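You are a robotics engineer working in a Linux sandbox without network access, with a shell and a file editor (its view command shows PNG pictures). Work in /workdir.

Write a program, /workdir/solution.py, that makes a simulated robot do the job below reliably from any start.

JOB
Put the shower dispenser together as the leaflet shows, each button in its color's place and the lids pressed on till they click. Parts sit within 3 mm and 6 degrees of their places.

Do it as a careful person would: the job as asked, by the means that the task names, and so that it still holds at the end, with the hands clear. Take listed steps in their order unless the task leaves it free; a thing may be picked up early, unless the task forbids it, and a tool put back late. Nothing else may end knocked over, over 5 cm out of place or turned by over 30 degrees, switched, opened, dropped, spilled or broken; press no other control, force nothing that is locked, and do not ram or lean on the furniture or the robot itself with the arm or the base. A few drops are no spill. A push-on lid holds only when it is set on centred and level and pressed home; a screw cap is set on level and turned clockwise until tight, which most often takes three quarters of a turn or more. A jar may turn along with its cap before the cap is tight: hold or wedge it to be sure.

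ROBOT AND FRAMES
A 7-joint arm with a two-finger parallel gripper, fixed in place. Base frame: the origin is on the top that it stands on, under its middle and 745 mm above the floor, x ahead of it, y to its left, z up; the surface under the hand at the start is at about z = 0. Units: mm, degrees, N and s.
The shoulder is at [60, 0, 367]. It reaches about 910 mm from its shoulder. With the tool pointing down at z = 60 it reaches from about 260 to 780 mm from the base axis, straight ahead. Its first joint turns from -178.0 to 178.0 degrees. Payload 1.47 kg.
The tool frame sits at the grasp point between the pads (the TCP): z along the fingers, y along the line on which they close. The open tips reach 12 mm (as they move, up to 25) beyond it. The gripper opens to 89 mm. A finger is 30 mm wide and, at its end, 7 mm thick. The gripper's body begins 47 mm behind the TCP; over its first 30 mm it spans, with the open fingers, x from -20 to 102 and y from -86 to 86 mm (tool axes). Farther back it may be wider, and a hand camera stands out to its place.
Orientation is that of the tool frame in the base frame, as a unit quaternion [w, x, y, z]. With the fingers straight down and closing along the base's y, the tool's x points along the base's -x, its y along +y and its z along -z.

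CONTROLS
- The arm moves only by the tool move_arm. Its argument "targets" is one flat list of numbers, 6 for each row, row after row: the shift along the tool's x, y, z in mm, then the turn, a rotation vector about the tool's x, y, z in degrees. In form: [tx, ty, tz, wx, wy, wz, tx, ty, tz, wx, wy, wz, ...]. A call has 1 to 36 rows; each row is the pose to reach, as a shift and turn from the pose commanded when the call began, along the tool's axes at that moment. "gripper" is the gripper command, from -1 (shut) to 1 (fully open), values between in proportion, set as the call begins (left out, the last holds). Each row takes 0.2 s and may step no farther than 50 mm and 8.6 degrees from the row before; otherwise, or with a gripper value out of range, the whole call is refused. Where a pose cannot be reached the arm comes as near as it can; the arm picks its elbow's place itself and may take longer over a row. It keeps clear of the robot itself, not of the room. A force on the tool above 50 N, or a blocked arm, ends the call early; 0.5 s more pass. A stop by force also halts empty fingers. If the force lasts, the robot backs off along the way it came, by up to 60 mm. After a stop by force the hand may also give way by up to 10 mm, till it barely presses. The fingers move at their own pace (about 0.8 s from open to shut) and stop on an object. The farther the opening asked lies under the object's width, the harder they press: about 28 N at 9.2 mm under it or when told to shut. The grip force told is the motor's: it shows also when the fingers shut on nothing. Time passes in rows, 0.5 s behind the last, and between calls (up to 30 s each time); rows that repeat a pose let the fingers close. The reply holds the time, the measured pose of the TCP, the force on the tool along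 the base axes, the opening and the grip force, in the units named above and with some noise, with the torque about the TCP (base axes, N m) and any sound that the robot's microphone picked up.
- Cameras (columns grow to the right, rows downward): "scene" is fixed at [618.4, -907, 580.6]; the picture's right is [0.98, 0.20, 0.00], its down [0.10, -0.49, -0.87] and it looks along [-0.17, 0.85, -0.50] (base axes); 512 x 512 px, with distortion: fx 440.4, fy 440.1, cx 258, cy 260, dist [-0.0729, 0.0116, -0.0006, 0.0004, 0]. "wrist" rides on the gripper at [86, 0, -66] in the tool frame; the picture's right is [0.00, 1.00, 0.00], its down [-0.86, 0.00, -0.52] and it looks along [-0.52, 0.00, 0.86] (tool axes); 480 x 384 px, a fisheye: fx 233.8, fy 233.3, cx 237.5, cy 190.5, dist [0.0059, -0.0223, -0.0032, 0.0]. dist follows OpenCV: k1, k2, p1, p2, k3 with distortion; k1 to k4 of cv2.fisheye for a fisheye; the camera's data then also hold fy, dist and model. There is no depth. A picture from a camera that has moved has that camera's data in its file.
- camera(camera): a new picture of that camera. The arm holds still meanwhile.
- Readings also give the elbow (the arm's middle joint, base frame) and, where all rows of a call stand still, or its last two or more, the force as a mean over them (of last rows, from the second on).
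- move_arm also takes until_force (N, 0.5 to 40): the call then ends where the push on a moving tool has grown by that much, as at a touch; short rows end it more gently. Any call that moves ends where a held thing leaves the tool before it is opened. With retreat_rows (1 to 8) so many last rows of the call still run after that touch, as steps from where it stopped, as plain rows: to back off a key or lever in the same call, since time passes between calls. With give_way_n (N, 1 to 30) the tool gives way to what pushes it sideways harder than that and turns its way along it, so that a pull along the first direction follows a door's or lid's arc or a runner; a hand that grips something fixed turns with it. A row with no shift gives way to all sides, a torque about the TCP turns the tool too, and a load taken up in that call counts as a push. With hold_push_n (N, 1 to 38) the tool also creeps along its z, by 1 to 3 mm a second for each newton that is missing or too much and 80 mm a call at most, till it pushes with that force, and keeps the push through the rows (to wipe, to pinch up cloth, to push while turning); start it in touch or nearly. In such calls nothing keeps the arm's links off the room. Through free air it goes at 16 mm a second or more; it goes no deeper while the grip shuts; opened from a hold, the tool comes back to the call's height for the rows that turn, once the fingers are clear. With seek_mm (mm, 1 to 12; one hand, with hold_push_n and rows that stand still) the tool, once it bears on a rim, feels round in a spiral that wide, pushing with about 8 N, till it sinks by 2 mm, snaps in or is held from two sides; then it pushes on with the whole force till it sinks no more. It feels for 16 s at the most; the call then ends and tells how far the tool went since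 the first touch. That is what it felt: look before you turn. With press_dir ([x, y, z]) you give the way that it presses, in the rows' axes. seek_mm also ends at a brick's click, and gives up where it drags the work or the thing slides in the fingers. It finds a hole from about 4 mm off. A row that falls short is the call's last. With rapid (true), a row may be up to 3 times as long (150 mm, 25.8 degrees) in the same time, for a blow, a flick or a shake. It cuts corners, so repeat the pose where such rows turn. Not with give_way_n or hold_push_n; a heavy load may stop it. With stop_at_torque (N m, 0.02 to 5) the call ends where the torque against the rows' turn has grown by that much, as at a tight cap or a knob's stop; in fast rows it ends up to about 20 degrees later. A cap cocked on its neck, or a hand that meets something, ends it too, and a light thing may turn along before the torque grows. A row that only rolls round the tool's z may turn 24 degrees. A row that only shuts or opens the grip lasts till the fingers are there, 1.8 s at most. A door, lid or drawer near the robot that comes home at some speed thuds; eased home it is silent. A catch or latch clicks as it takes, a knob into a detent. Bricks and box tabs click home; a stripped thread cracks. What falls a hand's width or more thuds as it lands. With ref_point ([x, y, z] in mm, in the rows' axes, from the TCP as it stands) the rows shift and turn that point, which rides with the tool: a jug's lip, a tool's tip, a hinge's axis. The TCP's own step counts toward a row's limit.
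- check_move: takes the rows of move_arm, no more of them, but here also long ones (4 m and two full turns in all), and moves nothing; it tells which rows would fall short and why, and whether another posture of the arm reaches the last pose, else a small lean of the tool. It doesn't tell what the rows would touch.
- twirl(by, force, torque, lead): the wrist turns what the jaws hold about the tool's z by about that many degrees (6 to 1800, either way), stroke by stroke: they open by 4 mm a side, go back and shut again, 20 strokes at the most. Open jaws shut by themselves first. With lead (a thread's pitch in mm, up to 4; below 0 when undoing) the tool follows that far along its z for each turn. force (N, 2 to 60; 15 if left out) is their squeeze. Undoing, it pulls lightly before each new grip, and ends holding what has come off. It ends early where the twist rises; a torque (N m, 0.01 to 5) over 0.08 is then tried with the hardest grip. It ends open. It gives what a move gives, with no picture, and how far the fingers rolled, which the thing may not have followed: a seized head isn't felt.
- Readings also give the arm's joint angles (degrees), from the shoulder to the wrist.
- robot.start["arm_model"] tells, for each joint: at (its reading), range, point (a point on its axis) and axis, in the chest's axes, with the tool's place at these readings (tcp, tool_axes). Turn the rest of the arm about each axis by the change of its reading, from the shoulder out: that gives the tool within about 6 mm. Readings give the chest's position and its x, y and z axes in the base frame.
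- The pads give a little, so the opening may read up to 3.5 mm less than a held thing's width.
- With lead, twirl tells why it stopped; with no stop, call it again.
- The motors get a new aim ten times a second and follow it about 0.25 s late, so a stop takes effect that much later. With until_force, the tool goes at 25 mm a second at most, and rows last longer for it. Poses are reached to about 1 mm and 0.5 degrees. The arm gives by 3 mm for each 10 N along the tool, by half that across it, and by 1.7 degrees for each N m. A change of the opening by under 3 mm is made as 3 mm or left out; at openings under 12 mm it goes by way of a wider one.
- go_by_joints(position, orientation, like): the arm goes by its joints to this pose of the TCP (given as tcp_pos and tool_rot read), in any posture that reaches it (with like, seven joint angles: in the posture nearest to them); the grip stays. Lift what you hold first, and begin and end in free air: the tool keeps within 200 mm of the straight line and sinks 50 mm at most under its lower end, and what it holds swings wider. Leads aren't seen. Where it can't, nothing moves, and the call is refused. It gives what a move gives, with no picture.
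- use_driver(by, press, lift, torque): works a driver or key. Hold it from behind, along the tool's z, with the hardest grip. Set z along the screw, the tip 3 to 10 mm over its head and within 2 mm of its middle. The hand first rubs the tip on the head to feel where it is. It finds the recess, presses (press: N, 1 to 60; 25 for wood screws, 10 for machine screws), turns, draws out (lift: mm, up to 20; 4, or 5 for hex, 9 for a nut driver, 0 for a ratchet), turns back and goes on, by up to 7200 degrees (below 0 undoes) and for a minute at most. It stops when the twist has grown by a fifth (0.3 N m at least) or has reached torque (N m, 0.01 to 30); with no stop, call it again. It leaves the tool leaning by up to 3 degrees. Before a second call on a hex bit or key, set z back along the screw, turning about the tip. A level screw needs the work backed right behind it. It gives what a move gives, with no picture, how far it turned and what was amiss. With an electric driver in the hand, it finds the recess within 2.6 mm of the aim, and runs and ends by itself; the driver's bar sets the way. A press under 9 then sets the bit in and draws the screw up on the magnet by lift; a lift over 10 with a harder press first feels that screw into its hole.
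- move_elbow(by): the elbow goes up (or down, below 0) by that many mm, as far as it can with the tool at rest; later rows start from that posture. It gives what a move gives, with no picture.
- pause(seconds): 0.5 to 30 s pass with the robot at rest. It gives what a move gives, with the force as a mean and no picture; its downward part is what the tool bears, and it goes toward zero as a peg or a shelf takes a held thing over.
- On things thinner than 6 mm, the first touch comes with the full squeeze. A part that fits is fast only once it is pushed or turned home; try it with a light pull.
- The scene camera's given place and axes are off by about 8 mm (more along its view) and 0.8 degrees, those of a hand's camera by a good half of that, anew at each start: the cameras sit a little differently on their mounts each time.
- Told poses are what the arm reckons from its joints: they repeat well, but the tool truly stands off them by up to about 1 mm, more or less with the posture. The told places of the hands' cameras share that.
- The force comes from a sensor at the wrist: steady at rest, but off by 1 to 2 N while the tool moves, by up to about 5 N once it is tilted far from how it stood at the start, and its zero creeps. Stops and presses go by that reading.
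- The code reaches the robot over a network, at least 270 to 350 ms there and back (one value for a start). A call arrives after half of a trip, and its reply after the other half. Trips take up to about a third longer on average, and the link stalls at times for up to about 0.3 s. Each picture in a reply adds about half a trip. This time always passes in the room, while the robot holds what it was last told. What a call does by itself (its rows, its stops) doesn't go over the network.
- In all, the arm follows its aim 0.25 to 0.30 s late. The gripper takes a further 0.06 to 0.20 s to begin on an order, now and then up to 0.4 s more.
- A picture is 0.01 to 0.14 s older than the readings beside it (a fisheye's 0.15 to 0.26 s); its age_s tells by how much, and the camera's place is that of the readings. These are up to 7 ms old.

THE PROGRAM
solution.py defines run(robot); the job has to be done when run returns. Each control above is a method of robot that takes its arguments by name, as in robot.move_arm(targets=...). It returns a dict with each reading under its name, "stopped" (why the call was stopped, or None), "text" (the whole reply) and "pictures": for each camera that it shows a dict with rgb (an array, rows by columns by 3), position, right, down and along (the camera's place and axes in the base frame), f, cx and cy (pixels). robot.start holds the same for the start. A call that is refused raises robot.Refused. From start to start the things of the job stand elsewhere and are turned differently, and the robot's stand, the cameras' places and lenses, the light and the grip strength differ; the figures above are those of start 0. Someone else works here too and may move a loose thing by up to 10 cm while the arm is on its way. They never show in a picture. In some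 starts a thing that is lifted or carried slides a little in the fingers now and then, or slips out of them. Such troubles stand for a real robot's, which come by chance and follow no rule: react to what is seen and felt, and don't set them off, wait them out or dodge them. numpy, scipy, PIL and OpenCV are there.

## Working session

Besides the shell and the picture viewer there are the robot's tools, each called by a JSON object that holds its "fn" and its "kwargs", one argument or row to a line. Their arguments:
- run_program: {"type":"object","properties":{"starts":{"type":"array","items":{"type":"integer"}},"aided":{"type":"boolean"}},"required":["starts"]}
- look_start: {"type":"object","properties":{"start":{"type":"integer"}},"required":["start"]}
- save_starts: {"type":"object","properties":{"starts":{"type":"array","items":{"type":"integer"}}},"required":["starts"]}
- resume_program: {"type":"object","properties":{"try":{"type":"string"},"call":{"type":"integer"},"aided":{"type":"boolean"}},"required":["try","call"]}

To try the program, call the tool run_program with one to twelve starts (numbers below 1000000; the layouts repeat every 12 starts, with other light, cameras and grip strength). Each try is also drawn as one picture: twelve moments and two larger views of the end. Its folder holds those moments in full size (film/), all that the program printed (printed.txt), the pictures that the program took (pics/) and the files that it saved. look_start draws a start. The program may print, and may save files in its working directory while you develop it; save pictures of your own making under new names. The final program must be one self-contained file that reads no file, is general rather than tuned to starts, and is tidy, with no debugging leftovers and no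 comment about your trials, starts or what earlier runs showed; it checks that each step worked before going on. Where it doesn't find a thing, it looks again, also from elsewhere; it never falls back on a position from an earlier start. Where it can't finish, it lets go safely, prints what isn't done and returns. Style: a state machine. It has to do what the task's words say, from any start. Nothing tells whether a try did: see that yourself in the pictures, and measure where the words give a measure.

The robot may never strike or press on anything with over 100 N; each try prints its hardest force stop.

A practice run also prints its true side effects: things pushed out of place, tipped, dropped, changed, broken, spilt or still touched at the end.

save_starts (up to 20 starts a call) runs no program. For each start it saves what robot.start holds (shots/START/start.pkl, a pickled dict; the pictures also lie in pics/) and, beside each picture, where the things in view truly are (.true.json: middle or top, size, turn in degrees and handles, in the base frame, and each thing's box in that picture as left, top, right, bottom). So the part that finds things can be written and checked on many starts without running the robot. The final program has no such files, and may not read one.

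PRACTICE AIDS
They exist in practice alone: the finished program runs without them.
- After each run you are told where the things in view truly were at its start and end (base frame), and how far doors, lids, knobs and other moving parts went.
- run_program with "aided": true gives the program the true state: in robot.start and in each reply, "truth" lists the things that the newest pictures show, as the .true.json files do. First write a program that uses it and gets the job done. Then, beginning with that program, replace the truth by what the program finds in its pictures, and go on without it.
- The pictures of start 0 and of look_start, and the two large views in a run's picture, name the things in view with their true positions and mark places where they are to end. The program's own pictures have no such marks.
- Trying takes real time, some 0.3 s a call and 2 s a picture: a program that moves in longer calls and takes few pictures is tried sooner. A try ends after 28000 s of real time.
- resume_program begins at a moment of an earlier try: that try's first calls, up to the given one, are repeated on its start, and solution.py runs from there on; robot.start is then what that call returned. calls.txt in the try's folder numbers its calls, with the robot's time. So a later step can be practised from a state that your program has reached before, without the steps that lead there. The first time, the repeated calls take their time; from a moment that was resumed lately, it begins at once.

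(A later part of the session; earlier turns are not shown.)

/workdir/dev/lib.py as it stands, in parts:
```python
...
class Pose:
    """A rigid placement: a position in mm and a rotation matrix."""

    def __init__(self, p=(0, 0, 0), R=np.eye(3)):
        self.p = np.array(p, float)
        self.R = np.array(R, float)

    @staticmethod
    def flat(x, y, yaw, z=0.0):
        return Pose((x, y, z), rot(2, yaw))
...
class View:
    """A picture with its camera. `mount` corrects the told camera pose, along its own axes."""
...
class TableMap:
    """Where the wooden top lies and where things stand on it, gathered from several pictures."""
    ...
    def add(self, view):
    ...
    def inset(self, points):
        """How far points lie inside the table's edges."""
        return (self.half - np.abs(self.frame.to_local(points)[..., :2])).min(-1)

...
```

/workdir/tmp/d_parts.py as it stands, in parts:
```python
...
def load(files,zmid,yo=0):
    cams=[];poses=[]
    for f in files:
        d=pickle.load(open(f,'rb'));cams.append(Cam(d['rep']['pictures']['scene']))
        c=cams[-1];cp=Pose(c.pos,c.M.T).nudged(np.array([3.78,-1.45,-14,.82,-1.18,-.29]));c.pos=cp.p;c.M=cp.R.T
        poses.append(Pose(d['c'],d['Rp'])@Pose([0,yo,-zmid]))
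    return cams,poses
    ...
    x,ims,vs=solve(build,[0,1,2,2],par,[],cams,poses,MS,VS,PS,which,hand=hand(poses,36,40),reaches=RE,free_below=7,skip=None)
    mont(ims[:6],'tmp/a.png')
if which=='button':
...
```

{"fn": "run_program", "kwargs": {
  "starts": [0,1,2,3,4,5,6,7,8,9,10,11]
}}

```text
start 0: the program ran to its end; ended at 43 s after 27 calls; force stops 0; side effects: none; picture: runs/011_start0/film.png
truly, at the start (base frame, mm): dispenser stand middle [370.0, -154.0, 61.0], turned -135.0 degrees; pump middle [166.0, 87.0, 21.0], turned 149.0 degrees; orange button middle [184.0, 224.0, 15.0], turned -41.0 degrees; soap chamber middle [575.0, -181.0, 45.0], turned -52.0 degrees; pump middle [489.0, 175.0, 21.0], turned -90.0 degrees; purple button middle [541.0, -54.0, 15.0], turned -73.0 degrees; soap chamber middle [375.0, 34.0, 45.0], turned 143.0 degrees; pump middle [106.0, 272.0, 21.0], turned 122.0 degrees; green button middle [472.0, 70.0, 15.0], turned -26.0 degrees; soap chamber middle [782.0, -226.0, 45.0], turned 35.0 degrees; chamber lid middle [596.0, -329.0, 11.0], turned 35.0 degrees; chamber lid middle [757.0, -58.0, 11.0], turned 113.0 degrees; chamber lid middle [462.0, -289.0, 11.0], turned 172.0 degrees
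truly, at the end (base frame, mm): dispenser stand middle [370.0, -154.0, 61.0], turned -135.0 degrees; pump middle [166.0, 87.0, 21.0], turned 149.0 degrees; orange button middle [184.0, 224.0, 15.0], turned -41.0 degrees; soap chamber middle [575.0, -181.0, 45.0], turned -52.0 degrees; pump middle [489.0, 175.0, 21.0], turned -90.0 degrees; purple button middle [541.0, -54.0, 15.0], turned -73.0 degrees; soap chamber middle [375.0, 34.0, 45.0], turned 143.0 degrees; pump middle [106.0, 272.0, 21.0], turned 122.0 degrees; green button middle [472.0, 70.0, 15.0], turned -26.0 degrees; soap chamber middle [782.0, -226.0, 45.0], turned 35.0 degrees; chamber lid middle [596.0, -329.0, 11.0], turned 35.0 degrees; chamber lid middle [757.0, -58.0, 11.0], turned 113.0 degrees; chamber lid middle [462.0, -289.0, 11.0], turned 172.0 degrees
7 [373. -10.   0.] 45 [408. 652.] 42.4

start 1: the program ran to its end; ended at 47 s after 29 calls; force stops 0; side effects: none; picture: runs/011_start1/film.png
truly, at the start (base frame, mm): dispenser stand middle [351.0, 242.0, 61.0], turned 3.0 degrees; pump middle [376.0, 81.0, 21.0], turned 63.0 degrees; orange button middle [-25.0, 270.0, 15.0], turned 147.0 degrees; soap chamber middle [502.0, 438.0, 45.0], turned -139.0 degrees; pump middle [275.0, 375.0, 21.0], turned 68.0 degrees; purple button middle [-44.0, 391.0, 15.0], turned 151.0 degrees; soap chamber middle [716.0, 312.0, 45.0], turned -109.0 degrees; pump middle [91.0, 237.0, 21.0], turned 63.0 degrees; green button middle [38.0, 381.0, 15.0], turned -24.0 degrees; soap chamber middle [829.0, 157.0, 45.0], turned -127.0 degrees; chamber lid middle [572.0, 342.0, 11.0], turned -37.0 degrees; chamber lid middle [390.0, 410.0, 11.0], turned -142.0 degrees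; chamber lid middle [494.0, 88.0, 11.0], turned -162.0 degrees
truly, at the end (base frame, mm): dispenser stand middle [351.0, 242.0, 61.0], turned 3.0 degrees; pump middle [376.0, 81.0, 21.0], turned 63.0 degrees; orange button middle [-25.0, 270.0, 15.0], turned 147.0 degrees; soap chamber middle [502.0, 438.0, 45.0], turned -139.0 degrees; pump middle [275.0, 375.0, 21.0], turned 68.0 degrees; purple button middle [-44.0, 391.0, 15.0], turned 151.0 degrees; soap chamber middle [716.0, 312.0, 45.0], turned -109.0 degrees; pump middle [91.0, 237.0, 21.0], turned 63.0 degrees; green button middle [38.0, 381.0, 15.0], turned -24.0 degrees; soap chamber middle [829.0, 157.0, 45.0], turned -127.0 degrees; chamber lid middle [572.0, 342.0, 11.0], turned -37.0 degrees; chamber lid middle [390.0, 410.0, 11.0], turned -142.0 degrees; chamber lid middle [494.0, 88.0, 11.0], turned -162.0 degrees
8 [375. 262.   0.] 90 [402. 655.] 46.2

start 2: the program ran to its end; ended at 2 s after 1 calls; force stops 0; side effects: none; picture: runs/011_start2/film.png
truly, at the start (base frame, mm): dispenser stand middle [289.0, -389.0, 61.0], turned -173.0 degrees; pump middle [76.0, -215.0, 21.0], turned -52.0 degrees; orange button middle [252.0, 33.0, 15.0], turned -93.0 degrees; soap chamber middle [332.0, -539.0, 45.0], turned -173.0 degrees; pump middle [221.0, -256.0, 21.0], turned 120.0 degrees; purple button middle [112.0, -365.0, 15.0], turned 88.0 degrees; soap chamber middle [383.0, -640.0, 45.0], turned -178.0 degrees; pump middle [203.0, -136.0, 21.0], turned 10.0 degrees; green button middle [183.0, -4.0, 15.0], turned -87.0 degrees; soap chamber middle [279.0, -767.0, 45.0], turned -27.0 degrees; chamber lid middle [-6.0, -394.0, 11.0], turned 164.0 degrees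; chamber lid middle [216.0, -532.0, 11.0], turned -80.0 degrees; chamber lid middle [199.0, -691.0, 11.0], turned -3.0 degrees; leaflet middle [442.0, -2.0, 133.0], turned -93.0 degrees
truly, at the end (base frame, mm): dispenser stand middle [289.0, -389.0, 61.0], turned -173.0 degrees; pump middle [76.0, -215.0, 21.0], turned -52.0 degrees; orange button middle [252.0, 33.0, 15.0], turned -93.0 degrees; soap chamber middle [332.0, -539.0, 45.0], turned -173.0 degrees; pump middle [221.0, -256.0, 21.0], turned 120.0 degrees; purple button middle [112.0, -365.0, 15.0], turned 88.0 degrees; soap chamber middle [383.0, -640.0, 45.0], turned -178.0 degrees; pump middle [203.0, -136.0, 21.0], turned 10.0 degrees; green button middle [183.0, -4.0, 15.0], turned -87.0 degrees; soap chamber middle [279.0, -767.0, 45.0], turned -27.0 degrees; chamber lid middle [-6.0, -394.0, 11.0], turned 164.0 degrees; chamber lid middle [216.0, -532.0, 11.0], turned -80.0 degrees; chamber lid middle [199.0, -691.0, 11.0], turned -3.0 degrees; leaflet middle [442.0, -2.0, 133.0], turned -93.0 degrees
0 [ 162. -330.    0.] 90 [640. 398.] 1.6

start 3: the program ran to its end; ended at 39 s after 23 calls; force stops 0; side effects: none; picture: runs/011_start3/film.png
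truly, at the start (base frame, mm): dispenser stand middle [360.0, -45.0, 61.0], turned -57.0 degrees; pump middle [186.0, 195.0, 21.0], turned -111.0 degrees; orange button middle [139.0, 335.0, 15.0], turned -64.0 degrees; soap chamber middle [527.0, 114.0, 45.0], turned -17.0 degrees; pump middle [95.0, 280.0, 21.0], turned -104.0 degrees; purple button middle [459.0, 53.0, 15.0], turned -91.0 degrees; soap chamber middle [799.0, -299.0, 45.0], turned 128.0 degrees; pump middle [275.0, 134.0, 21.0], turned 24.0 degrees; green button middle [166.0, 367.0, 15.0], turned -51.0 degrees; soap chamber middle [588.0, -165.0, 45.0], turned 134.0 degrees; chamber lid middle [675.0, -227.0, 11.0], turned 44.0 degrees; chamber lid middle [465.0, -217.0, 11.0], turned 151.0 degrees; chamber lid middle [612.0, -471.0, 11.0], turned 149.0 degrees
truly, at the end (base frame, mm): dispenser stand middle [360.0, -45.0, 61.0], turned -57.0 degrees; soap chamber middle [799.0, -299.0, 45.0], turned 128.0 degrees; pump middle [275.0, 134.0, 21.0], turned 24.0 degrees; soap chamber middle [588.0, -165.0, 45.0], turned 134.0 degrees; chamber lid middle [675.0, -227.0, 11.0], turned 44.0 degrees; chamber lid middle [465.0, -217.0, 11.0], turned 151.0 degrees; chamber lid middle [612.0, -471.0, 11.0], turned 149.0 degrees
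6 [383.  -2.   0.] 44 [399. 649.] 38.2

start 4: the program ran to its end; ended at 42 s after 27 calls; force stops 0; side effects: none; picture: runs/011_start4/film.png
truly, at the start (base frame, mm): dispenser stand middle [456.0, 61.0, 61.0], turned 45.0 degrees; pump middle [249.0, 5.0, 21.0], turned -67.0 degrees; orange button middle [138.0, 368.0, 15.0], turned -26.0 degrees; soap chamber middle [577.0, -32.0, 45.0], turned 75.0 degrees; pump middle [278.0, -88.0, 21.0], turned -40.0 degrees; purple button middle [242.0, 291.0, 15.0], turned 152.0 degrees; soap chamber middle [715.0, -128.0, 45.0], turned -66.0 degrees; pump middle [329.0, 146.0, 21.0], turned 73.0 degrees; green button middle [80.0, 421.0, 15.0], turned -80.0 degrees; soap chamber middle [477.0, -174.0, 45.0], turned -4.0 degrees; chamber lid middle [382.0, -309.0, 11.0], turned -37.0 degrees; chamber lid middle [470.0, -401.0, 11.0], turned -19.0 degrees; chamber lid middle [751.0, -267.0, 11.0], turned 30.0 degrees
truly, at the end (base frame, mm): dispenser stand middle [456.0, 61.0, 61.0], turned 45.0 degrees; pump middle [249.0, 5.0, 21.0], turned -67.0 degrees; orange button middle [138.0, 368.0, 15.0], turned -26.0 degrees; soap chamber middle [577.0, -32.0, 45.0], turned 75.0 degrees; pump middle [278.0, -88.0, 21.0], turned -40.0 degrees; purple button middle [242.0, 291.0, 15.0], turned 152.0 degrees; soap chamber middle [715.0, -128.0, 45.0], turned -66.0 degrees; pump middle [329.0, 146.0, 21.0], turned 73.0 degrees; green button middle [80.0, 421.0, 15.0], turned -80.0 degrees; soap chamber middle [477.0, -174.0, 45.0], turned -4.0 degrees; chamber lid middle [382.0, -309.0, 11.0], turned -37.0 degrees; chamber lid middle [470.0, -401.0, 11.0], turned -19.0 degrees; chamber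 lid middle [751.0, -267.0, 11.0], turned 30.0 degrees
8 [397.  -5.   0.] 44 [398. 655.] 41.7

start 5: the program ran to its end; ended at 42 s after 25 calls; force stops 0; side effects: none; picture: runs/011_start5/film.png
truly, at the start (base frame, mm): dispenser stand middle [287.0, 301.0, 61.0], turned 88.0 degrees; pump middle [230.0, 106.0, 21.0], turned 7.0 degrees; orange button middle [130.0, 315.0, 15.0], turned 148.0 degrees; soap chamber middle [570.0, 506.0, 45.0], turned -50.0 degrees; pump middle [-184.0, 304.0, 21.0], turned 11.0 degrees; purple button middle [-298.0, 284.0, 15.0], turned -24.0 degrees; soap chamber middle [543.0, 362.0, 45.0], turned -61.0 degrees; pump middle [-95.0, 280.0, 21.0], turned 149.0 degrees; green button middle [165.0, 398.0, 15.0], turned -95.0 degrees; soap chamber middle [594.0, 221.0, 45.0], turned -142.0 degrees; chamber lid middle [452.0, 3.0, 11.0], turned -52.0 degrees; chamber lid middle [356.0, 55.0, 11.0], turned 171.0 degrees; chamber lid middle [419.0, 193.0, 11.0], turned -132.0 degrees
truly, at the end (base frame, mm): dispenser stand middle [287.0, 301.0, 61.0], turned 88.0 degrees; pump middle [230.0, 106.0, 21.0], turned 7.0 degrees; orange button middle [130.0, 315.0, 15.0], turned 148.0 degrees; soap chamber middle [570.0, 506.0, 45.0], turned -50.0 degrees; pump middle [-184.0, 304.0, 21.0], turned 11.0 degrees; purple button middle [-298.0, 284.0, 15.0], turned -24.0 degrees; soap chamber middle [543.0, 362.0, 45.0], turned -61.0 degrees; pump middle [-95.0, 280.0, 21.0], turned 149.0 degrees; green button middle [165.0, 398.0, 15.0], turned -95.0 degrees; soap chamber middle [594.0, 221.0, 45.0], turned -142.0 degrees; chamber lid middle [452.0, 3.0, 11.0], turned -52.0 degrees; chamber lid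 middle [356.0, 55.0, 11.0], turned 171.0 degrees; chamber lid middle [419.0, 193.0, 11.0], turned -132.0 degrees
7 [232. 265.   0.] 89 [392. 647.] 41.7

start 6: the program ran to its end; ended at 56 s after 31 calls; force stops 0; side effects: none; picture: runs/011_start6/film.png
truly, at the start (base frame, mm): dispenser stand middle [346.0, -238.0, 61.0], turned 93.0 degrees; pump middle [186.0, -70.0, 21.0], turned -91.0 degrees; orange button middle [330.0, -7.0, 15.0], turned -133.0 degrees; soap chamber middle [398.0, -424.0, 45.0], turned -32.0 degrees; pump middle [268.0, 192.0, 21.0], turned -141.0 degrees; purple button middle [237.0, -286.0, 15.0], turned 129.0 degrees; soap chamber middle [226.0, -714.0, 45.0], turned 79.0 degrees; pump middle [249.0, 112.0, 21.0], turned -90.0 degrees; green button middle [391.0, 164.0, 15.0], turned -98.0 degrees; soap chamber middle [214.0, -602.0, 45.0], turned -135.0 degrees; chamber lid middle [124.0, -225.0, 11.0], turned 157.0 degrees; chamber lid middle [176.0, -479.0, 11.0], turned 84.0 degrees; chamber lid middle [171.0, -381.0, 11.0], turned 81.0 degrees
truly, at the end (base frame, mm): dispenser stand middle [346.0, -238.0, 61.0], turned 93.0 degrees; pump middle [186.0, -70.0, 21.0], turned -91.0 degrees; orange button middle [330.0, -7.0, 15.0], turned -133.0 degrees; soap chamber middle [398.0, -424.0, 45.0], turned -32.0 degrees; pump middle [268.0, 192.0, 21.0], turned -141.0 degrees; purple button middle [237.0, -286.0, 15.0], turned 129.0 degrees; soap chamber middle [226.0, -714.0, 45.0], turned 79.0 degrees; pump middle [249.0, 112.0, 21.0], turned -90.0 degrees; green button middle [391.0, 164.0, 15.0], turned -98.0 degrees; soap chamber middle [214.0, -602.0, 45.0], turned -135.0 degrees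; chamber lid middle [124.0, -225.0, 11.0], turned 157.0 degrees; chamber lid middle [176.0, -479.0, 11.0], turned 84.0 degrees; chamber lid middle [171.0, -381.0, 11.0], turned 81.0 degrees
5 refused: it found no way there; nothing moved [  60. -269.  380.] 4 [-90. -61.   0. 158.   0.  65.   0.] [-91.2 -60.5   0.9 157.5   1.1  65.1  -0.6]
7 [ 262. -268.    0.] 90 [642. 392.] 55.7

start 7: the program ran to its end; ended at 48 s after 27 calls; force stops 0; side effects: none; picture: runs/011_start7/film.png
truly, at the start (base frame, mm): dispenser stand middle [199.0, 452.0, 61.0], turned -96.0 degrees; pump middle [213.0, 616.0, 21.0], turned -87.0 degrees; orange button middle [334.0, 759.0, 15.0], turned -49.0 degrees; soap chamber middle [279.0, 242.0, 45.0], turned 90.0 degrees; pump middle [316.0, 687.0, 21.0], turned -93.0 degrees; purple button middle [368.0, 420.0, 15.0], turned -9.0 degrees; soap chamber middle [429.0, 272.0, 45.0], turned 101.0 degrees; pump middle [350.0, 531.0, 21.0], turned -179.0 degrees; green button middle [328.0, 606.0, 15.0], turned -22.0 degrees; soap chamber middle [472.0, 59.0, 45.0], turned -47.0 degrees; chamber lid middle [383.0, 169.0, 11.0], turned -162.0 degrees; chamber lid middle [175.0, 130.0, 11.0], turned -22.0 degrees; chamber lid middle [361.0, 58.0, 11.0], turned -98.0 degrees
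truly, at the end (base frame, mm): dispenser stand middle [199.0, 452.0, 61.0], turned -96.0 degrees; pump middle [213.0, 616.0, 21.0], turned -87.0 degrees; orange button middle [334.0, 759.0, 15.0], turned -49.0 degrees; soap chamber middle [279.0, 242.0, 45.0], turned 90.0 degrees; pump middle [316.0, 687.0, 21.0], turned -93.0 degrees; purple button middle [368.0, 420.0, 15.0], turned -9.0 degrees; soap chamber middle [429.0, 272.0, 45.0], turned 101.0 degrees; pump middle [350.0, 531.0, 21.0], turned -179.0 degrees; green button middle [328.0, 606.0, 15.0], turned -22.0 degrees; soap chamber middle [472.0, 59.0, 45.0], turned -47.0 degrees; chamber lid middle [383.0, 169.0, 11.0], turned -162.0 degrees; chamber lid middle [175.0, 130.0, 11.0], turned -22.0 degrees; chamber lid middle [361.0, 58.0, 11.0], turned -98.0 degrees
7 [270. 430.   0.] 90 [650. 405.] 47.2

start 8: the program ran to its end; ended at 69 s after 39 calls; force stops 0; side effects: none; picture: runs/011_start8/film.png
truly, at the start (base frame, mm): dispenser stand middle [226.0, -195.0, 61.0], turned -87.0 degrees; pump middle [355.0, 52.0, 21.0], turned 33.0 degrees; orange button middle [367.0, -48.0, 15.0], turned -141.0 degrees; soap chamber middle [464.0, -504.0, 45.0], turned -111.0 degrees; pump middle [363.0, -163.0, 21.0], turned 177.0 degrees; purple button middle [193.0, 189.0, 15.0], turned -12.0 degrees; soap chamber middle [375.0, -312.0, 45.0], turned -172.0 degrees; pump middle [379.0, 249.0, 21.0], turned 176.0 degrees; green button middle [244.0, 97.0, 15.0], turned 58.0 degrees; soap chamber middle [359.0, -404.0, 45.0], turned -137.0 degrees; chamber lid middle [184.0, -434.0, 11.0], turned 134.0 degrees; chamber lid middle [218.0, -693.0, 11.0], turned -39.0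 degrees; chamber lid middle [148.0, -588.0, 11.0], turned -171.0 degrees
truly, at the end (base frame, mm): dispenser stand middle [226.0, -195.0, 61.0], turned -87.0 degrees; pump middle [355.0, 52.0, 21.0], turned 33.0 degrees; orange button middle [367.0, -48.0, 15.0], turned -141.0 degrees; soap chamber middle [464.0, -504.0, 45.0], turned -111.0 degrees; pump middle [363.0, -163.0, 21.0], turned 177.0 degrees; purple button middle [193.0, 189.0, 15.0], turned -12.0 degrees; soap chamber middle [375.0, -312.0, 45.0], turned -172.0 degrees; pump middle [379.0, 249.0, 21.0], turned 176.0 degrees; green button middle [244.0, 97.0, 15.0], turned 58.0 degrees; soap chamber middle [359.0, -404.0, 45.0], turned -137.0 degrees; chamber lid middle [184.0, -434.0, 11.0], turned 134.0 degrees; chamber lid middle [218.0, -693.0, 11.0], turned -39.0 degrees; chamber lid middle [148.0, -588.0, 11.0], turned -171.0 degrees
7 refused: it found no way there; nothing moved [  60. -269.  380.] 3 [-90. -61.   0. 158.   0.  65.   0.] [-91.  -60.8   0.8 157.9   0.9  64.8  -0.8]
8 [ 265. -222.    0.] 90 [652. 400.] 68.4

start 9: the program ran to its end; ended at 50 s after 32 calls; force stops 0; side effects: none; picture: runs/011_start9/film.png
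truly, at the start (base frame, mm): dispenser stand middle [338.0, 213.0, 61.0], turned -86.0 degrees; pump middle [159.0, 208.0, 21.0], turned 11.0 degrees; orange button middle [-14.0, 229.0, 15.0], turned 179.0 degrees; soap chamber middle [540.0, 50.0, 45.0], turned -144.0 degrees; pump middle [45.0, 277.0, 21.0], turned 176.0 degrees; purple button middle [144.0, 287.0, 15.0], turned -11.0 degrees; soap chamber middle [575.0, 458.0, 45.0], turned -94.0 degrees; pump middle [-79.0, 288.0, 21.0], turned 171.0 degrees; green button middle [196.0, 370.0, 15.0], turned 79.0 degrees; soap chamber middle [534.0, 300.0, 45.0], turned -53.0 degrees; chamber lid middle [374.0, 414.0, 11.0], turned -8.0 degrees; chamber lid middle [718.0, 281.0, 11.0], turned -10.0 degrees; chamber lid middle [798.0, 388.0, 11.0], turned -35.0 degrees; leaflet middle [91.0, 534.0, 133.0], turned 1.0 degrees
truly, at the end (base frame, mm): dispenser stand middle [338.0, 213.0, 61.0], turned -86.0 degrees; pump middle [159.0, 208.0, 21.0], turned 11.0 degrees; soap chamber middle [540.0, 50.0, 45.0], turned -144.0 degrees; pump middle [45.0, 277.0, 21.0], turned 176.0 degrees; purple button middle [144.0, 287.0, 15.0], turned -11.0 degrees; soap chamber middle [575.0, 458.0, 45.0], turned -94.0 degrees; pump middle [-79.0, 288.0, 21.0], turned 171.0 degrees; green button middle [196.0, 370.0, 15.0], turned 79.0 degrees; soap chamber middle [534.0, 300.0, 45.0], turned -53.0 degrees; chamber lid middle [374.0, 414.0, 11.0], turned -8.0 degrees; chamber lid middle [718.0, 281.0, 11.0], turned -10.0 degrees; chamber lid middle [798.0, 388.0, 11.0], turned -35.0 degrees
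9 [368. 270.   0.] 90 [405. 652.] 48.9

start 10: the program ran to its end; ended at 39 s after 25 calls; force stops 0; side effects: none; picture: runs/011_start10/film.png
truly, at the start (base frame, mm): dispenser stand middle [284.0, 245.0, 61.0], turned 2.0 degrees; pump middle [-112.0, 392.0, 21.0], turned -119.0 degrees; orange button middle [-99.0, 265.0, 15.0], turned -64.0 degrees; soap chamber middle [285.0, 408.0, 45.0], turned 151.0 degrees; pump middle [172.0, 373.0, 21.0], turned 155.0 degrees; purple button middle [340.0, 106.0, 15.0], turned 118.0 degrees; soap chamber middle [497.0, 280.0, 45.0], turned -154.0 degrees; pump middle [32.0, 295.0, 21.0], turned 55.0 degrees; soap chamber middle [583.0, 251.0, 45.0], turned 10.0 degrees; chamber lid middle [551.0, 460.0, 11.0], turned -75.0 degrees; chamber lid middle [736.0, 289.0, 11.0], turned 155.0 degrees; chamber lid middle [449.0, 447.0, 11.0], turned 108.0 degrees
truly, at the end (base frame, mm): dispenser stand middle [284.0, 245.0, 61.0], turned 2.0 degrees; soap chamber middle [285.0, 408.0, 45.0], turned 151.0 degrees; pump middle [172.0, 373.0, 21.0], turned 155.0 degrees; purple button middle [340.0, 106.0, 15.0], turned 118.0 degrees; soap chamber middle [497.0, 280.0, 45.0], turned -154.0 degrees; soap chamber middle [583.0, 251.0, 45.0], turned 10.0 degrees; chamber lid middle [551.0, 460.0, 11.0], turned -75.0 degrees; chamber lid middle [736.0, 289.0, 11.0], turned 155.0 degrees; chamber lid middle [449.0, 447.0, 11.0], turned 108.0 degrees
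7 [272. 260.   0.] 90 [395. 648.] 38.6

start 11: the program ran to its end; ended at 31 s after 19 calls; force stops 0; side effects: none; picture: runs/011_start11/film.png
truly, at the start (base frame, mm): dispenser stand middle [34.0, 496.0, 61.0], turned -38.0 degrees; orange button middle [-138.0, 309.0, 15.0], turned -15.0 degrees; soap chamber middle [38.0, 701.0, 45.0], turned -120.0 degrees; pump middle [-64.0, 252.0, 21.0], turned 167.0 degrees; purple button middle [-96.0, 419.0, 15.0], turned -33.0 degrees; soap chamber middle [448.0, 493.0, 45.0], turned -79.0 degrees; pump middle [-28.0, 363.0, 21.0], turned -121.0 degrees; soap chamber middle [427.0, 604.0, 45.0], turned -102.0 degrees; chamber lid middle [243.0, 398.0, 11.0], turned -90.0 degrees; chamber lid middle [154.0, 640.0, 11.0], turned -84.0 degrees; chamber lid middle [241.0, 722.0, 11.0], turned -25.0 degrees
truly, at the end (base frame, mm): dispenser stand middle [34.0, 496.0, 61.0], turned -38.0 degrees; pump middle [-197.0, 21.0, 21.0], turned 151.0 degrees; orange button middle [-138.0, 309.0, 15.0], turned -15.0 degrees; soap chamber middle [38.0, 701.0, 45.0], turned -120.0 degrees; pump middle [-64.0, 252.0, 21.0], turned 167.0 degrees; purple button middle [-96.0, 419.0, 15.0], turned -33.0 degrees; soap chamber middle [448.0, 493.0, 45.0], turned -79.0 degrees; pump middle [-28.0, 363.0, 21.0], turned -121.0 degrees; soap chamber middle [427.0, 604.0, 45.0], turned -102.0 degrees; chamber lid middle [243.0, 398.0, 11.0], turned -90.0 degrees; chamber lid middle [154.0, 640.0, 11.0], turned -84.0 degrees; chamber lid middle [241.0, 722.0, 11.0], turned -25.0 degrees; leaflet middle [-360.0, 374.0, 133.0], turned 41.0 degrees
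6 [ 41. 416.   0.] 45 [652. 403.] 30.5
```

```bash
cd /workdir; export OMP_NUM_THREADS=1; cat > tmp/m.py <<'E'
import sys; sys.path.insert(0,'dev')
from lib import *
import pickle,json,time
np.set_printoptions(precision=1,suppress=True,linewidth=150)
ims=[]
for s in range(12):
    raw=pickle.load(open(f'runs/011_start{s}/survey.pkl','rb'))
    t=TableMap();t.add(View(raw[0]))
    for p in raw[1:]: t.add(View(p,88.8))
    c=t.covered.reshape(t.shape); ins=(t.inset(t.points)>0).reshape(t.shape); lk=t.looks.reshape(t.shape)
    im=np.stack([c*255,c*255*(lk>0),c*255*(lk>1)],-1)*ins[...,None]+(~ins[...,None])*60
    im=np.rot90(im.astype(np.uint8)).copy()
    for p in raw[1:]:
        e=np.array(p['position']); cv2.circle(im,(int((e[0]+1100)/5),int((1100-e[1])/5)),3,(0,255,0),-1)
    cv2.circle(im,(220,220),3,(0,0,255),-1)
    im=im[20:420,100:440]
    cv2.putText(im,str(s),(5,20),0,0.7,(0,255,255),2)
    ims.append(im)
cv2.imwrite('tmp/a.png',np.vstack([np.hstack(ims[i:i+4]) for i in (0,4,8)]))
E
python tmp/m.py; ls shots/0 shots/0/pics 2>/dev/null; ls runs/011_start2; cat runs/011_start2/calls.txt
```

```text
shots/0:
pics
start.pkl

shots/0/pics:
000_scene.json
000_scene.png
000_scene.true.json
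000_wrist.json
000_wrist.png
000_wrist.true.json
calls.txt
film
film.png
pics
printed.txt
solution.py
survey.pkl
1 1.6 s move_arm
```

View /workdir/tmp/a.png

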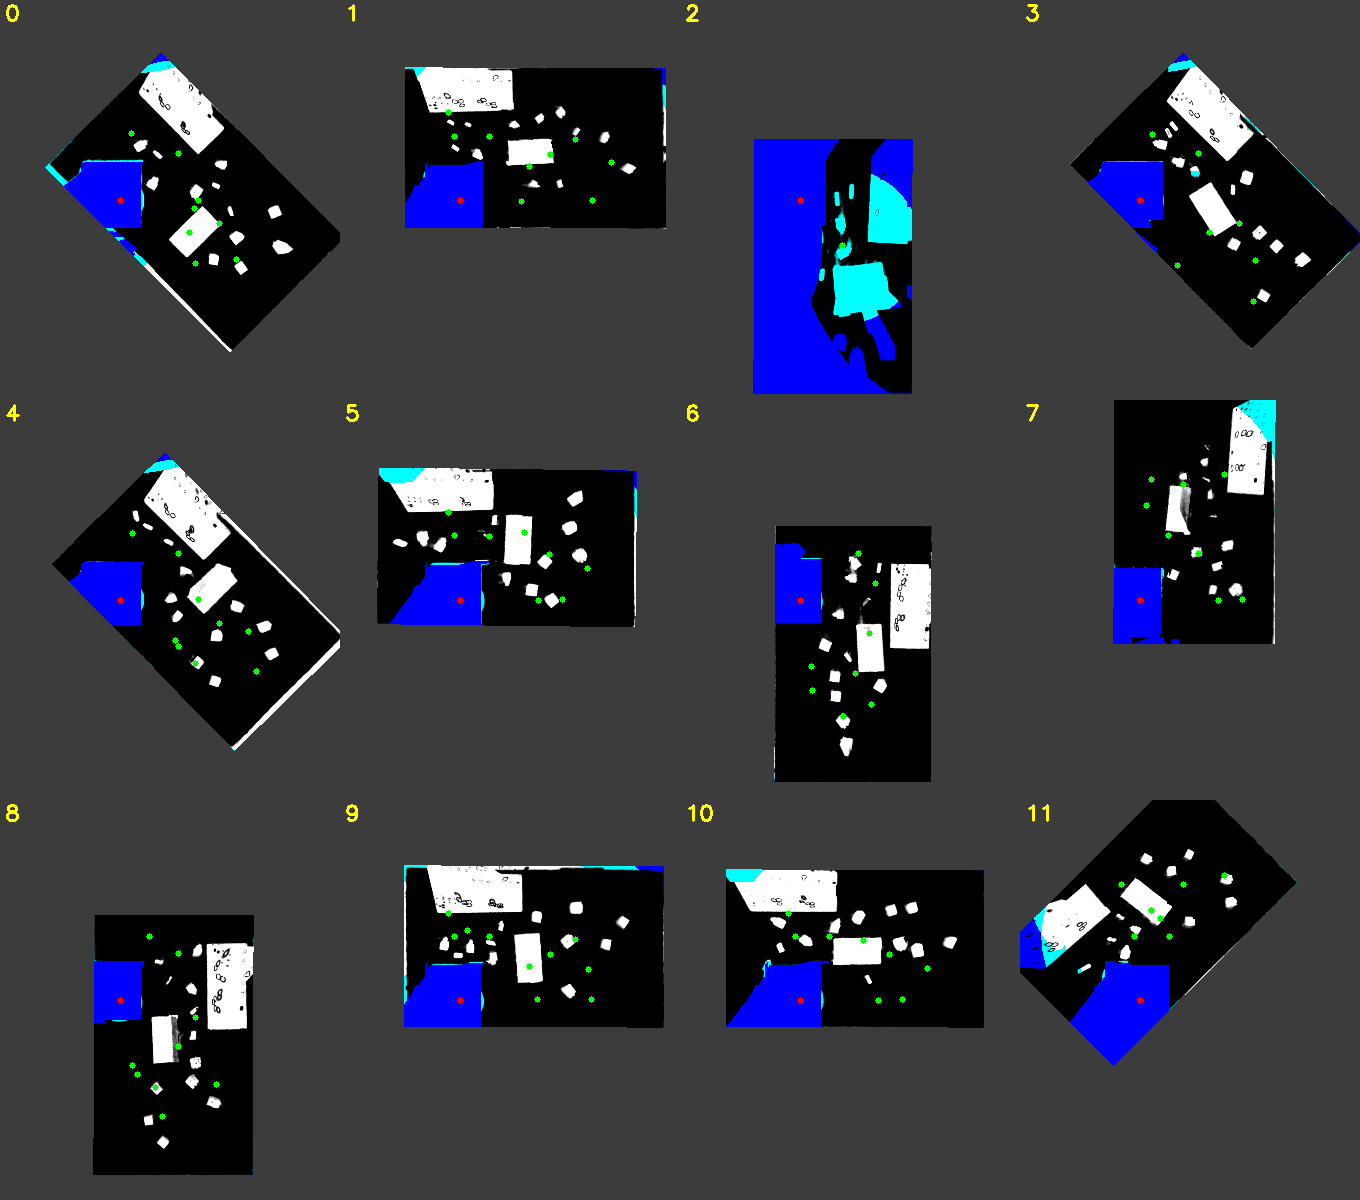

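```bash
cd /workdir; export OMP_NUM_THREADS=1; cat > tmp/sv.py <<'E'
import sys; sys.path.insert(0,'dev')
from lib import *
import pickle
s=sys.argv[1]; raw=pickle.load(open(f'runs/011_start{s}/survey.pkl','rb'))
ims=[cv2.resize(p['rgb'],(480,384))[...,::-1] for p in raw][:9]
while len(ims)%3: ims.append(ims[0]*0)
cv2.imwrite(f'tmp/sv{s}.png',np.vstack([np.hstack(ims[i:i+3]) for i in range(0,len(ims),3)]))
E
python tmp/sv.py 11; python tmp/sv.py 7
```

```text
(no output)
```

View /workdir/tmp/sv11.png

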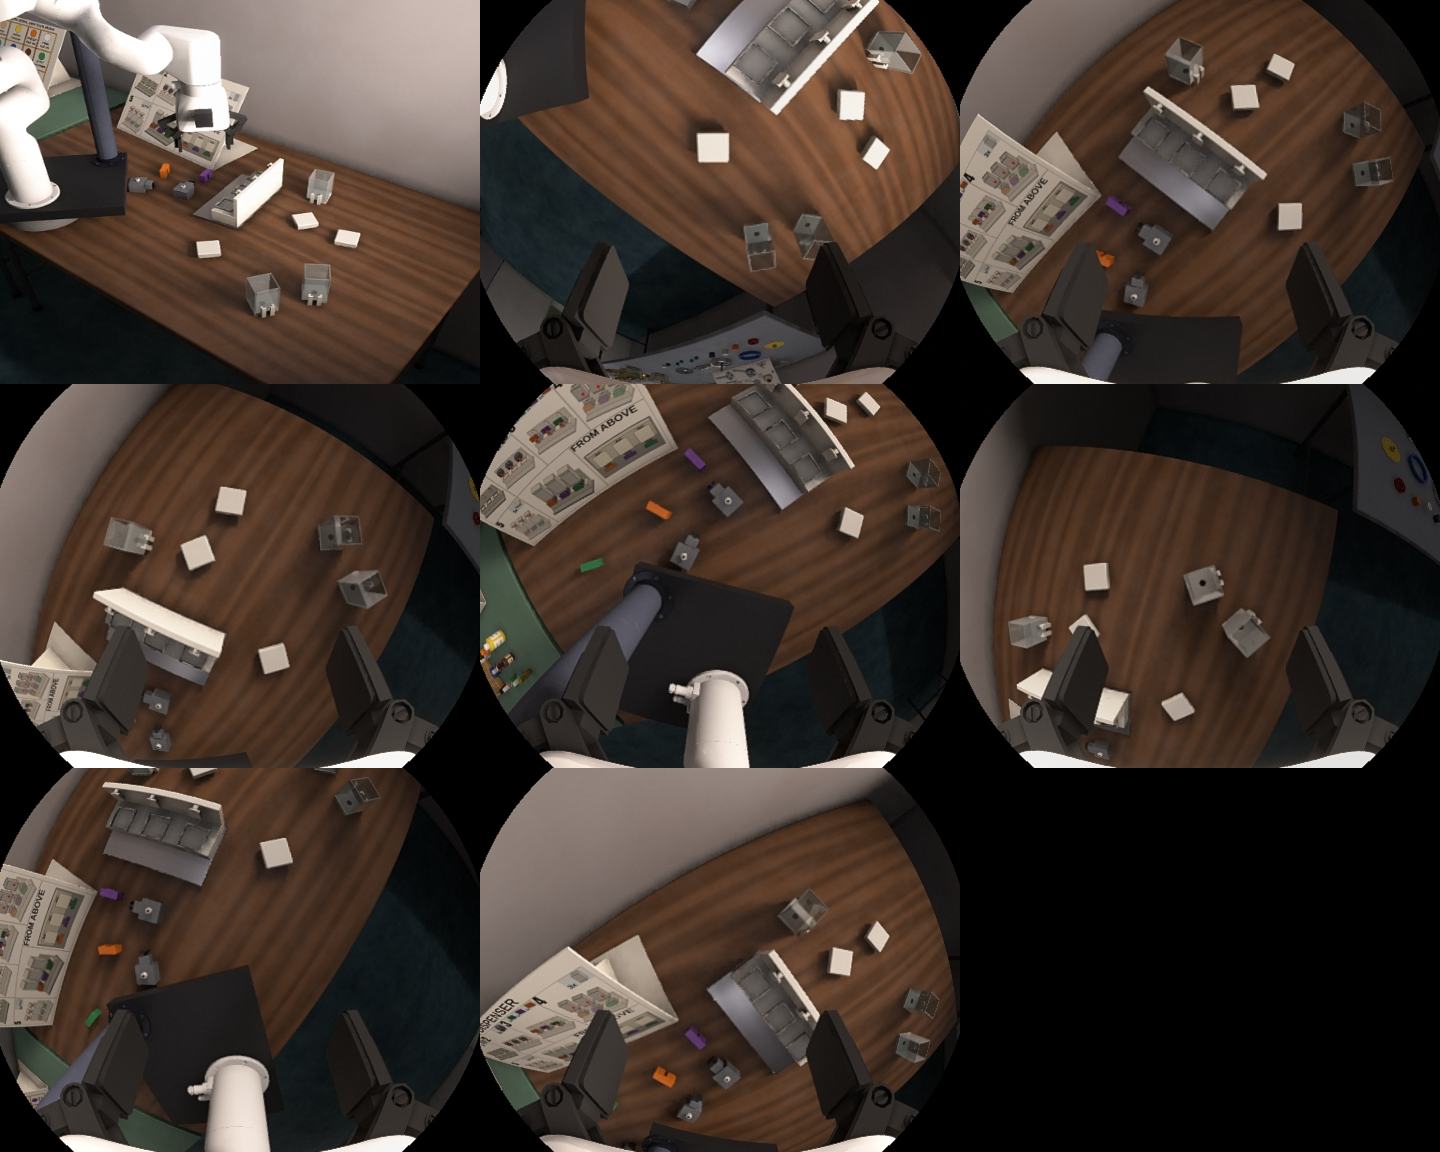

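View /workdir/tmp/sv7.png

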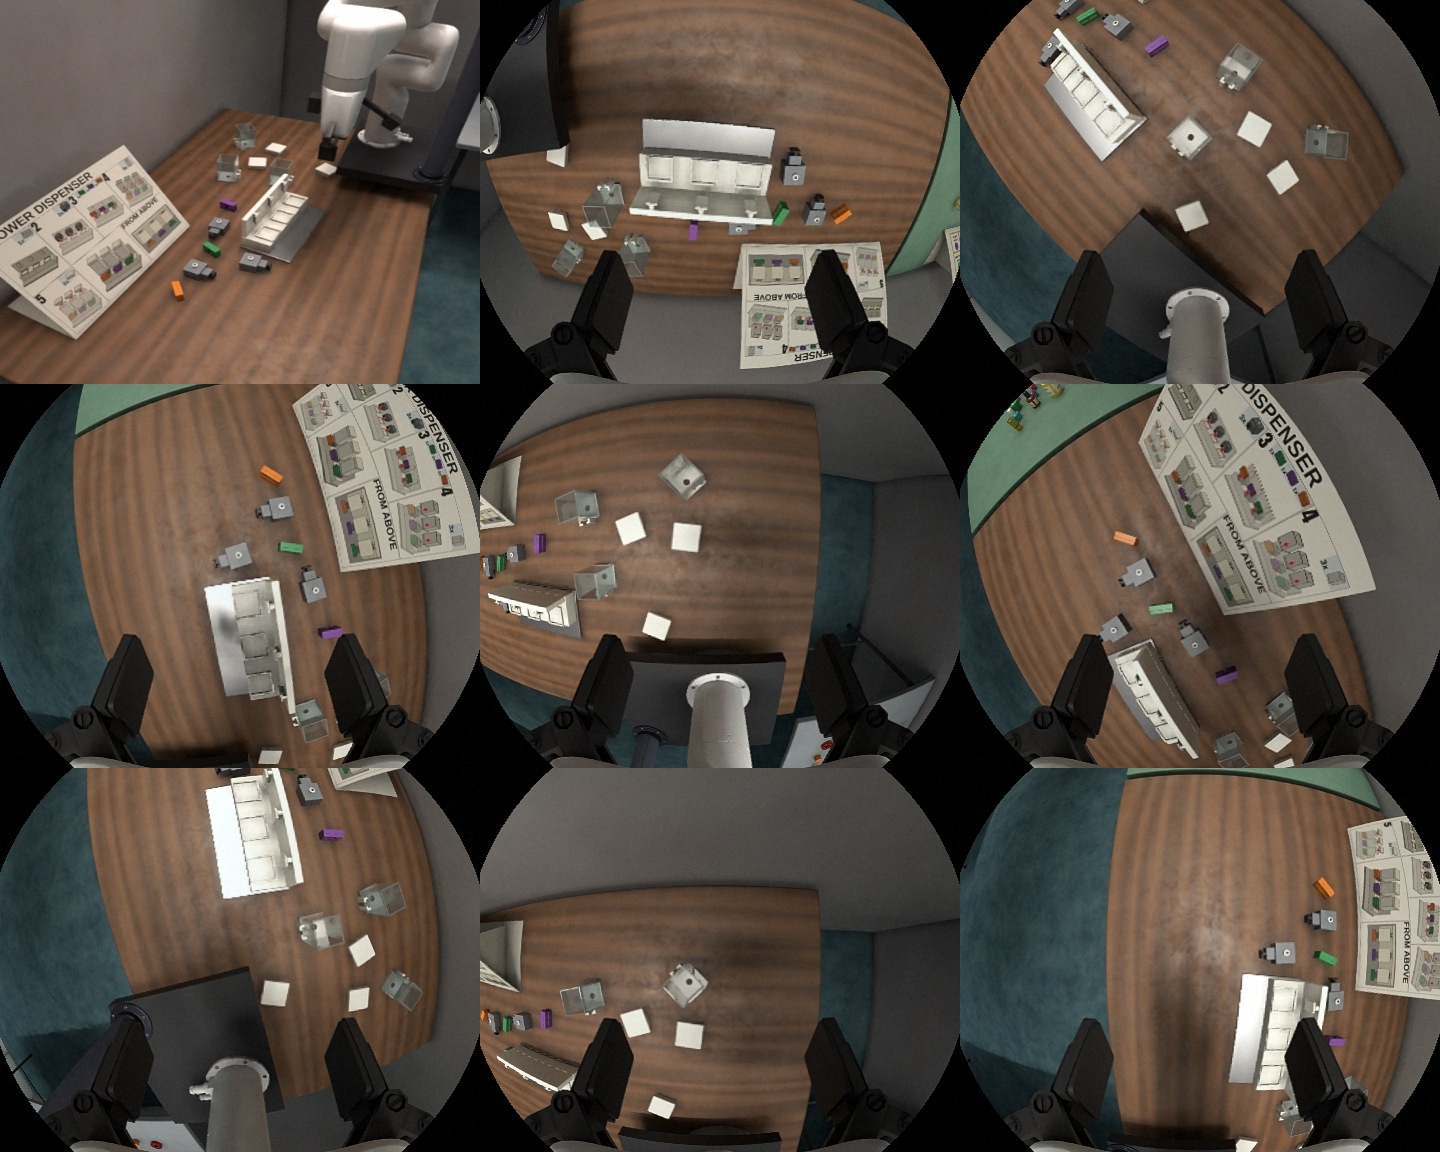

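```bash
cd /workdir; cat tmp/dims.py; cat shots/0/pics/000_scene.true.json | head -c 1500; ls runs runs/005_start5 runs/006_start5
```

```text
"""offline: fit dimensions of box models"""
import sys; sys.path.insert(0,'src'); sys.path.insert(0,'dev')
from a_geom import *
from cam import Cam
import pickle
np.set_printoptions(precision=2,suppress=True,linewidth=160)
def edge_samples(boxes,tones,step=3.0):
    out=[]
    for bi,b in enumerate(boxes):
        lo,hi=b[0:6:2],b[1:6:2]
        for ax in range(3):
            i,j=(ax+1)%3,(ax+2)%3
            L=hi[ax]-lo[ax]; n=int((L-2*b[6]-2)/step)+1
            if L<3.5: continue
            for si in (0,1):
                for sj in (0,1):
                    for t in (np.arange(n)-(n-1)/2)*step/L+.5:
                        u=np.zeros(3);u[ax]=t;u[i]=si;u[j]=sj
                        n1=np.eye(3)[i]*(2*si-1);n2=np.eye(3)[j]*(2*sj-1);p=lo+u*(hi-lo)
                        oth=[k for k in range(len(boxes)) if k!=bi and tones[k]==tones[bi]]
                        if oth and (box_distance(p+0.7*np.array([n1-n2,n2-n1,n1+n2]),boxes[oth])<0).any(): continue
                        out.append((bi,u,np.eye(3)[ax],n1,n2))
    return [np.array(x) for x in zip(*out)]
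def pts(boxes,S,eye):
    bi,u,t,n1,n2=S
    b=boxes[bi];p=b[:,0:6:2]+u*(b[:,1:6:2]-b[:,0:6:2]);r=b[:,6:7]
    v=unit(eye-p);a=(v*n1).sum(1);c=(v*n2).sum(1);sil=a*c<0
    n=np.where(sil[:,None],unit(n1*np.abs(c)[:,None]+n2*np.abs(a)[:,None]),(n1+n2)*.7071)
    return p+r*(n-n1-n2),p,sil,(a>0)|(c>0)
def search(img,uv,nrm,reach):
    s=np.arange(-reach-2,reach+2.01,.25);tg=nrm[:,::-1]*[1,-1]
    prof=0
    for k in (-1,0,1):
        q=(uv[:,None]+nrm[:,None]*s[None,:,None]+tg[:,None]*k).astype(np.float32)
        prof=prof+cv2.remap(img,q[...,0],q[...,1],cv2.INTER_CUBIC)/3
    d=prof[:,4:]-prof[:,:-4];g=norm(d);s=s[2:-2]
    pk=(g[:,1:-1]>=g[:,:-2])&(g[:,1:-1]>g[:,2:])&(np.abs(s[1:-1])<=reach)
    sc=np.where(pk,g[:,1:-1]*np.exp(-.5*(s[1:-1]/reach*1.5)**2),0)
    k=sc.argmax(1)+1;r=np.arange(len(uv))
    w=np.clip(k[:,None]+np.arange(-5,6),0,len(s)-1);gw=np.maximum(g[r[:,None],w]-.5*g[r,k][:,None],0)
    off=(gw*s[w]).sum(1)/(gw.sum(1)+1e-9)
    return off,np.where(sc.max(1)>0,g[r,k],0),np.sign(d[r,k].sum(1))
def fingers(w):
    return np.array([[-16,16,s*(w/2) if s>0 else -w/2-16,w/2+16 if s>0 else -w/2,-50,26-13*(w/89)**2] for s in (1,-1)]+[[-20,34,-90,90,-150,-38]])
def solve(build,tones,par,fixed,cams,poses,mount_sig,view_sig,pose_sig,name,free_below=3.5,close=3,reaches=(6,4,3,2,1.5,1.5),gamma=1,hand=None,skip=None,minG=8,crop=None):
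    """poses: part pose per cam (world). shared twist + per-view twist"""
    names=[k for k in par if k not in fixed];nd=len(names);nv=len(cams)
    x=np.zeros(nd+13+6*nv);sig=np.concatenate([np.full(nd,3.),mount_sig,pose_sig,[1.]]+[view_sig]*nv)
    B=lambda x:np.array(build(**{**par,**{k:par[k]+x[i] for i,k in enumerate(names)}}),float)
    S=edge_samples(B(x),tones)
    base=[Pose(c.pos,c.M.T) for c in cams]
    imgs=[cv2.GaussianBlur((255*(c.rgb/255.)**gamma).astype(np.float32),(0,0),.5) for c in cams]
    def proj(x,v,S):
        cp=base[v].nudged(x[nd:nd+6]);pp=poses[v].nudged(x[nd+6:nd+12]).nudged(x[nd+13+6*v:nd+19+6*v])
        c=cams[v];c.pos=cp.p;c.M=cp.R.T;eye=pp.to_local(cp.p)
        p,p0,sil,face=pts(B(x),S,eye)
        return c.project(pp.to_world(p)),c.project(pp.to_world(p+S[2]*.5)),p0,eye,face,pp,sil
    for reach in reaches:
        sig[:nd]=3 if reach<free_below else .05; sig[nd+12]=.01 if reach>free_below else 1
        obs=[]
        for v in range(nv):
            uv,uv2,p0,eye,face,pp,sil=proj(x,v,S);h,w=imgs[v].shape[:2]
            ok=face&~sight_blocked(p0,eye,B(x),-.15)&(uv>8).all(1)&(uv<[w-8,h-8]).all(1)&(norm(uv2-uv)>.15)
            if cams[v].fish: ok&=norm(uv-[cams[v].cx,cams[v].cy])<235
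            if hand is not None:
                T,bx=hand[v];ok&=~sight_blocked(T.to_local(pp.to_world(p0)),T.to_local(cams[v].pos),bx,.5)
            t=unit(uv2-uv);n=t[:,::-1]*[1,-1]
            idx=np.where(ok)[0];d=uv[idx][:,None]-uv[idx][None];dn=np.abs((d*n[idx][:,None]).sum(-1));dt=np.abs((d*t[idx][:,None]).sum(-1))
            same=(S[0][idx][:,None]==S[0][idx][None])&(S[3][idx]@S[3][idx].T>.9)&(S[4][idx]@S[4][idx].T>.9)
            ok[idx[((dn<close)&(dt<4)&~same).any(1)]]=False
            if skip: ok&=~skip(p0,S,sil)
            off,g,pol=search(imgs[v],uv[ok],n[ok],reach);good=g>minG
            Sv=[a[ok][good] for a in S];obs.append((Sv,(uv[ok]+n[ok]*off[:,None])[good],n[ok][good],np.minimum(g[good]/30,1),pol[good]))
        def res(x,vs=range(nv)): return [((proj(x,v,obs[v][0])[0]-obs[v][1])*obs[v][2]).sum(1)-x[nd+12]*obs[v][4] for v in vs]
        for it in range(2):
            rl=res(x);r=np.concatenate(rl);J=np.zeros((len(r),len(x)));st=np.cumsum([0]+[len(a) for a in rl])
            for k in range(len(x)):
                e=x.copy();e[k]+=.01
                if k<nd+13: J[:,k]=(np.concatenate(res(e))-r)/.01
                else: v=(k-nd-13)//6;J[st[v]:st[v+1],k]=(res(e,[v])[0]-rl[v])/.01
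            w=np.concatenate([o[3] for o in obs])/(1+(r/(reach/3))**2)**2/.7**2
            H=J.T@(J*w[:,None])+np.diag(1/sig**2);x-=np.linalg.solve(H,J.T@(w*r)+x/sig**2)
    sd=np.sqrt(np.diag(np.linalg.inv(H)))
    print(name,'rms',np.sqrt((w*r*r).sum()/w.sum()).round(3),'bias',x[nd+12].round(2),'mount',x[nd:nd+6],'pose',x[nd+6:nd+12])
    print('  '.join('%s=%.2f(%.2f)'%(k,par[k]+x[i],sd[i]) for i,k in enumerate(names)))
    ims=[]
    for v in range(nv):
        uv=proj(x,v,obs[v][0])[0];r=res(x,[v])[0]
        if not len(uv): continue
        c=(uv.min(0)+uv.max(0))/2;k=480/(np.ptp(uv,axis=0).max()+20);A=np.array([[k,0,250-k*c[0]],[0,k,250-k*c[1]]])
        im=cv2.warpAffine(cams[v].rgb[:,:,::-1].copy(),A,(500,500),flags=cv2.INTER_CUBIC)
        for p,e in zip(uv*k+A[:,2],r): cv2.circle(im,(int(p[0]*16),int(p[1]*16)),20,(0,200,0) if abs(e)<.5 else (0,0,255),-1,cv2.LINE_AA,4)
        ims.append(im)
    for v in range(nv): cams[v].pos=base[v].p;cams[v].M=base[v].R.T
    return x,ims,x[nd+13:].reshape(-1,6)
def mont(ims,f,n=3):
    ims=list(ims)
    while len(ims)%n: ims.append(ims[0]*0)
    cv2.imwrite(f,np.vstack([np.hstack(ims[i:i+n]) for i in range(0,len(ims),n)]))
{"time_s": 0.0, "things": [{"name": "dispenser stand", "centre": [370.0, -154.0, 61.0], "size": [240.0, 130.0, 122.0], "yaw": -135.0, "tilt": 0, "foot_top_z": [0.0, 122.0], "box": [144, 265, 270, 354]}, {"name": "pump", "centre": [166.0, 87.0, 21.0], "size": [40.0, 68.0, 42.0], "yaw": 149.0, "tilt": 0, "foot_top_z": [0.0, 42.0], "box": [145, 243, 172, 264]}, {"name": "orange button", "centre": [184.0, 224.0, 15.0], "size": [44.0, 16.0, 30.0], "yaw": -41.0, "tilt": 0, "foot_top_z": [0.0, 30.0], "box": [177, 225, 190, 239]}, {"name": "soap chamber", "centre": [575.0, -181.0, 45.0], "size": [52.0, 62.0, 90.0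], "yaw": -52.0, "tilt": 0, "foot_top_z": [0.0, 90.0], "box": [281, 292, 318, 349]}, {"name": "pump", "centre": [489.0, 175.0, 21.0], "size": [40.0, 68.0, 42.0], "yaw": -90.0, "tilt": 0, "foot_top_z": [0.0, 42.0], "box": [271, 239, 297, 257]}, {"name": "purple button", "centre": [541.0, -54.0, 15.0], "size": [44.0, 16.0, 30.0], "yaw": -73.0, "tilt": 0, "foot_top_z": [0.0, 30.0], "box": [287, 285, 297, 306]}, {"name": "soap chamber", "centre": [375.0, 34.0, 45.0], "size": [52.0, 62.0, 90.0], "yaw": 143.0, "tilt": 0, "foot_top_z": [0.0, 90.0], "box": [217, 236, 247, 279]}, {"name": "pump", "centre": [106.0, 272.0, 21.0], "size": [40.0, 68.0, 42.0], "yaw": 122.0, "tilt": 0, "foot_top_z": [0.0, 42.0], "box": [155, 216, 177, 232]}, {"name": "green button", "centre": [472.0, 70.0, 15.0], "size": [44.0, 16.0, 30.0], "yaw": -26.0, "tilt": 0, "foot_top_z": [0.0, 30.0], "box": [262, 25runs:
002_start1
003_start9
004_start5
005_start5
006_start5
007_start5
008_start5
009_start5
011_start0
011_start1
011_start10
011_start11
011_start2
011_start3
011_start4
011_start5
011_start6
011_start7
011_start8
011_start9

runs/005_start5:
button_0.pkl
button_5.pkl
button_6.pkl
button_7.pkl
button_8.pkl
button_hand.pkl
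button_pre.pkl
calls.txt
chamber_1.pkl
chamber_4.pkl
chamber_5.pkl
chamber_6.pkl
chamber_7.pkl
chamber_hand.pkl
chamber_pre.pkl
film
film.png
lid_0.pkl
lid_5.pkl
lid_6.pkl
lid_7.pkl
lid_8.pkl
lid_hand.pkl
lid_pre.pkl
pics
printed.txt
pump_0.pkl
pump_1.pkl
pump_3.pkl
pump_4.pkl
pump_5.pkl
pump_6.pkl
pump_7.pkl
pump_8.pkl
pump_9.pkl
pump_hand.pkl
pump_pre.pkl
solution.py

runs/006_start5:
button_1.pkl
button_4.pkl
button_hand.pkl
button_pre.pkl
calls.txt
chamber_1.pkl
chamber_7.pkl
chamber_hand.pkl
chamber_pre.pkl
film
film.png
mix_0.pkl
mix_1.pkl
mix_2.pkl
mix_3.pkl
pics
printed.txt
pump_hand.pkl
pump_pre.pkl
solution.py
stand0.pkl
stand1.pkl
stand10.pkl
stand11.pkl
stand12.pkl
stand13.pkl
stand14.pkl
stand15.pkl
stand2.pkl
stand3.pkl
stand4.pkl
stand5.pkl
stand6.pkl
stand7.pkl
stand8.pkl
stand9.pkl
```

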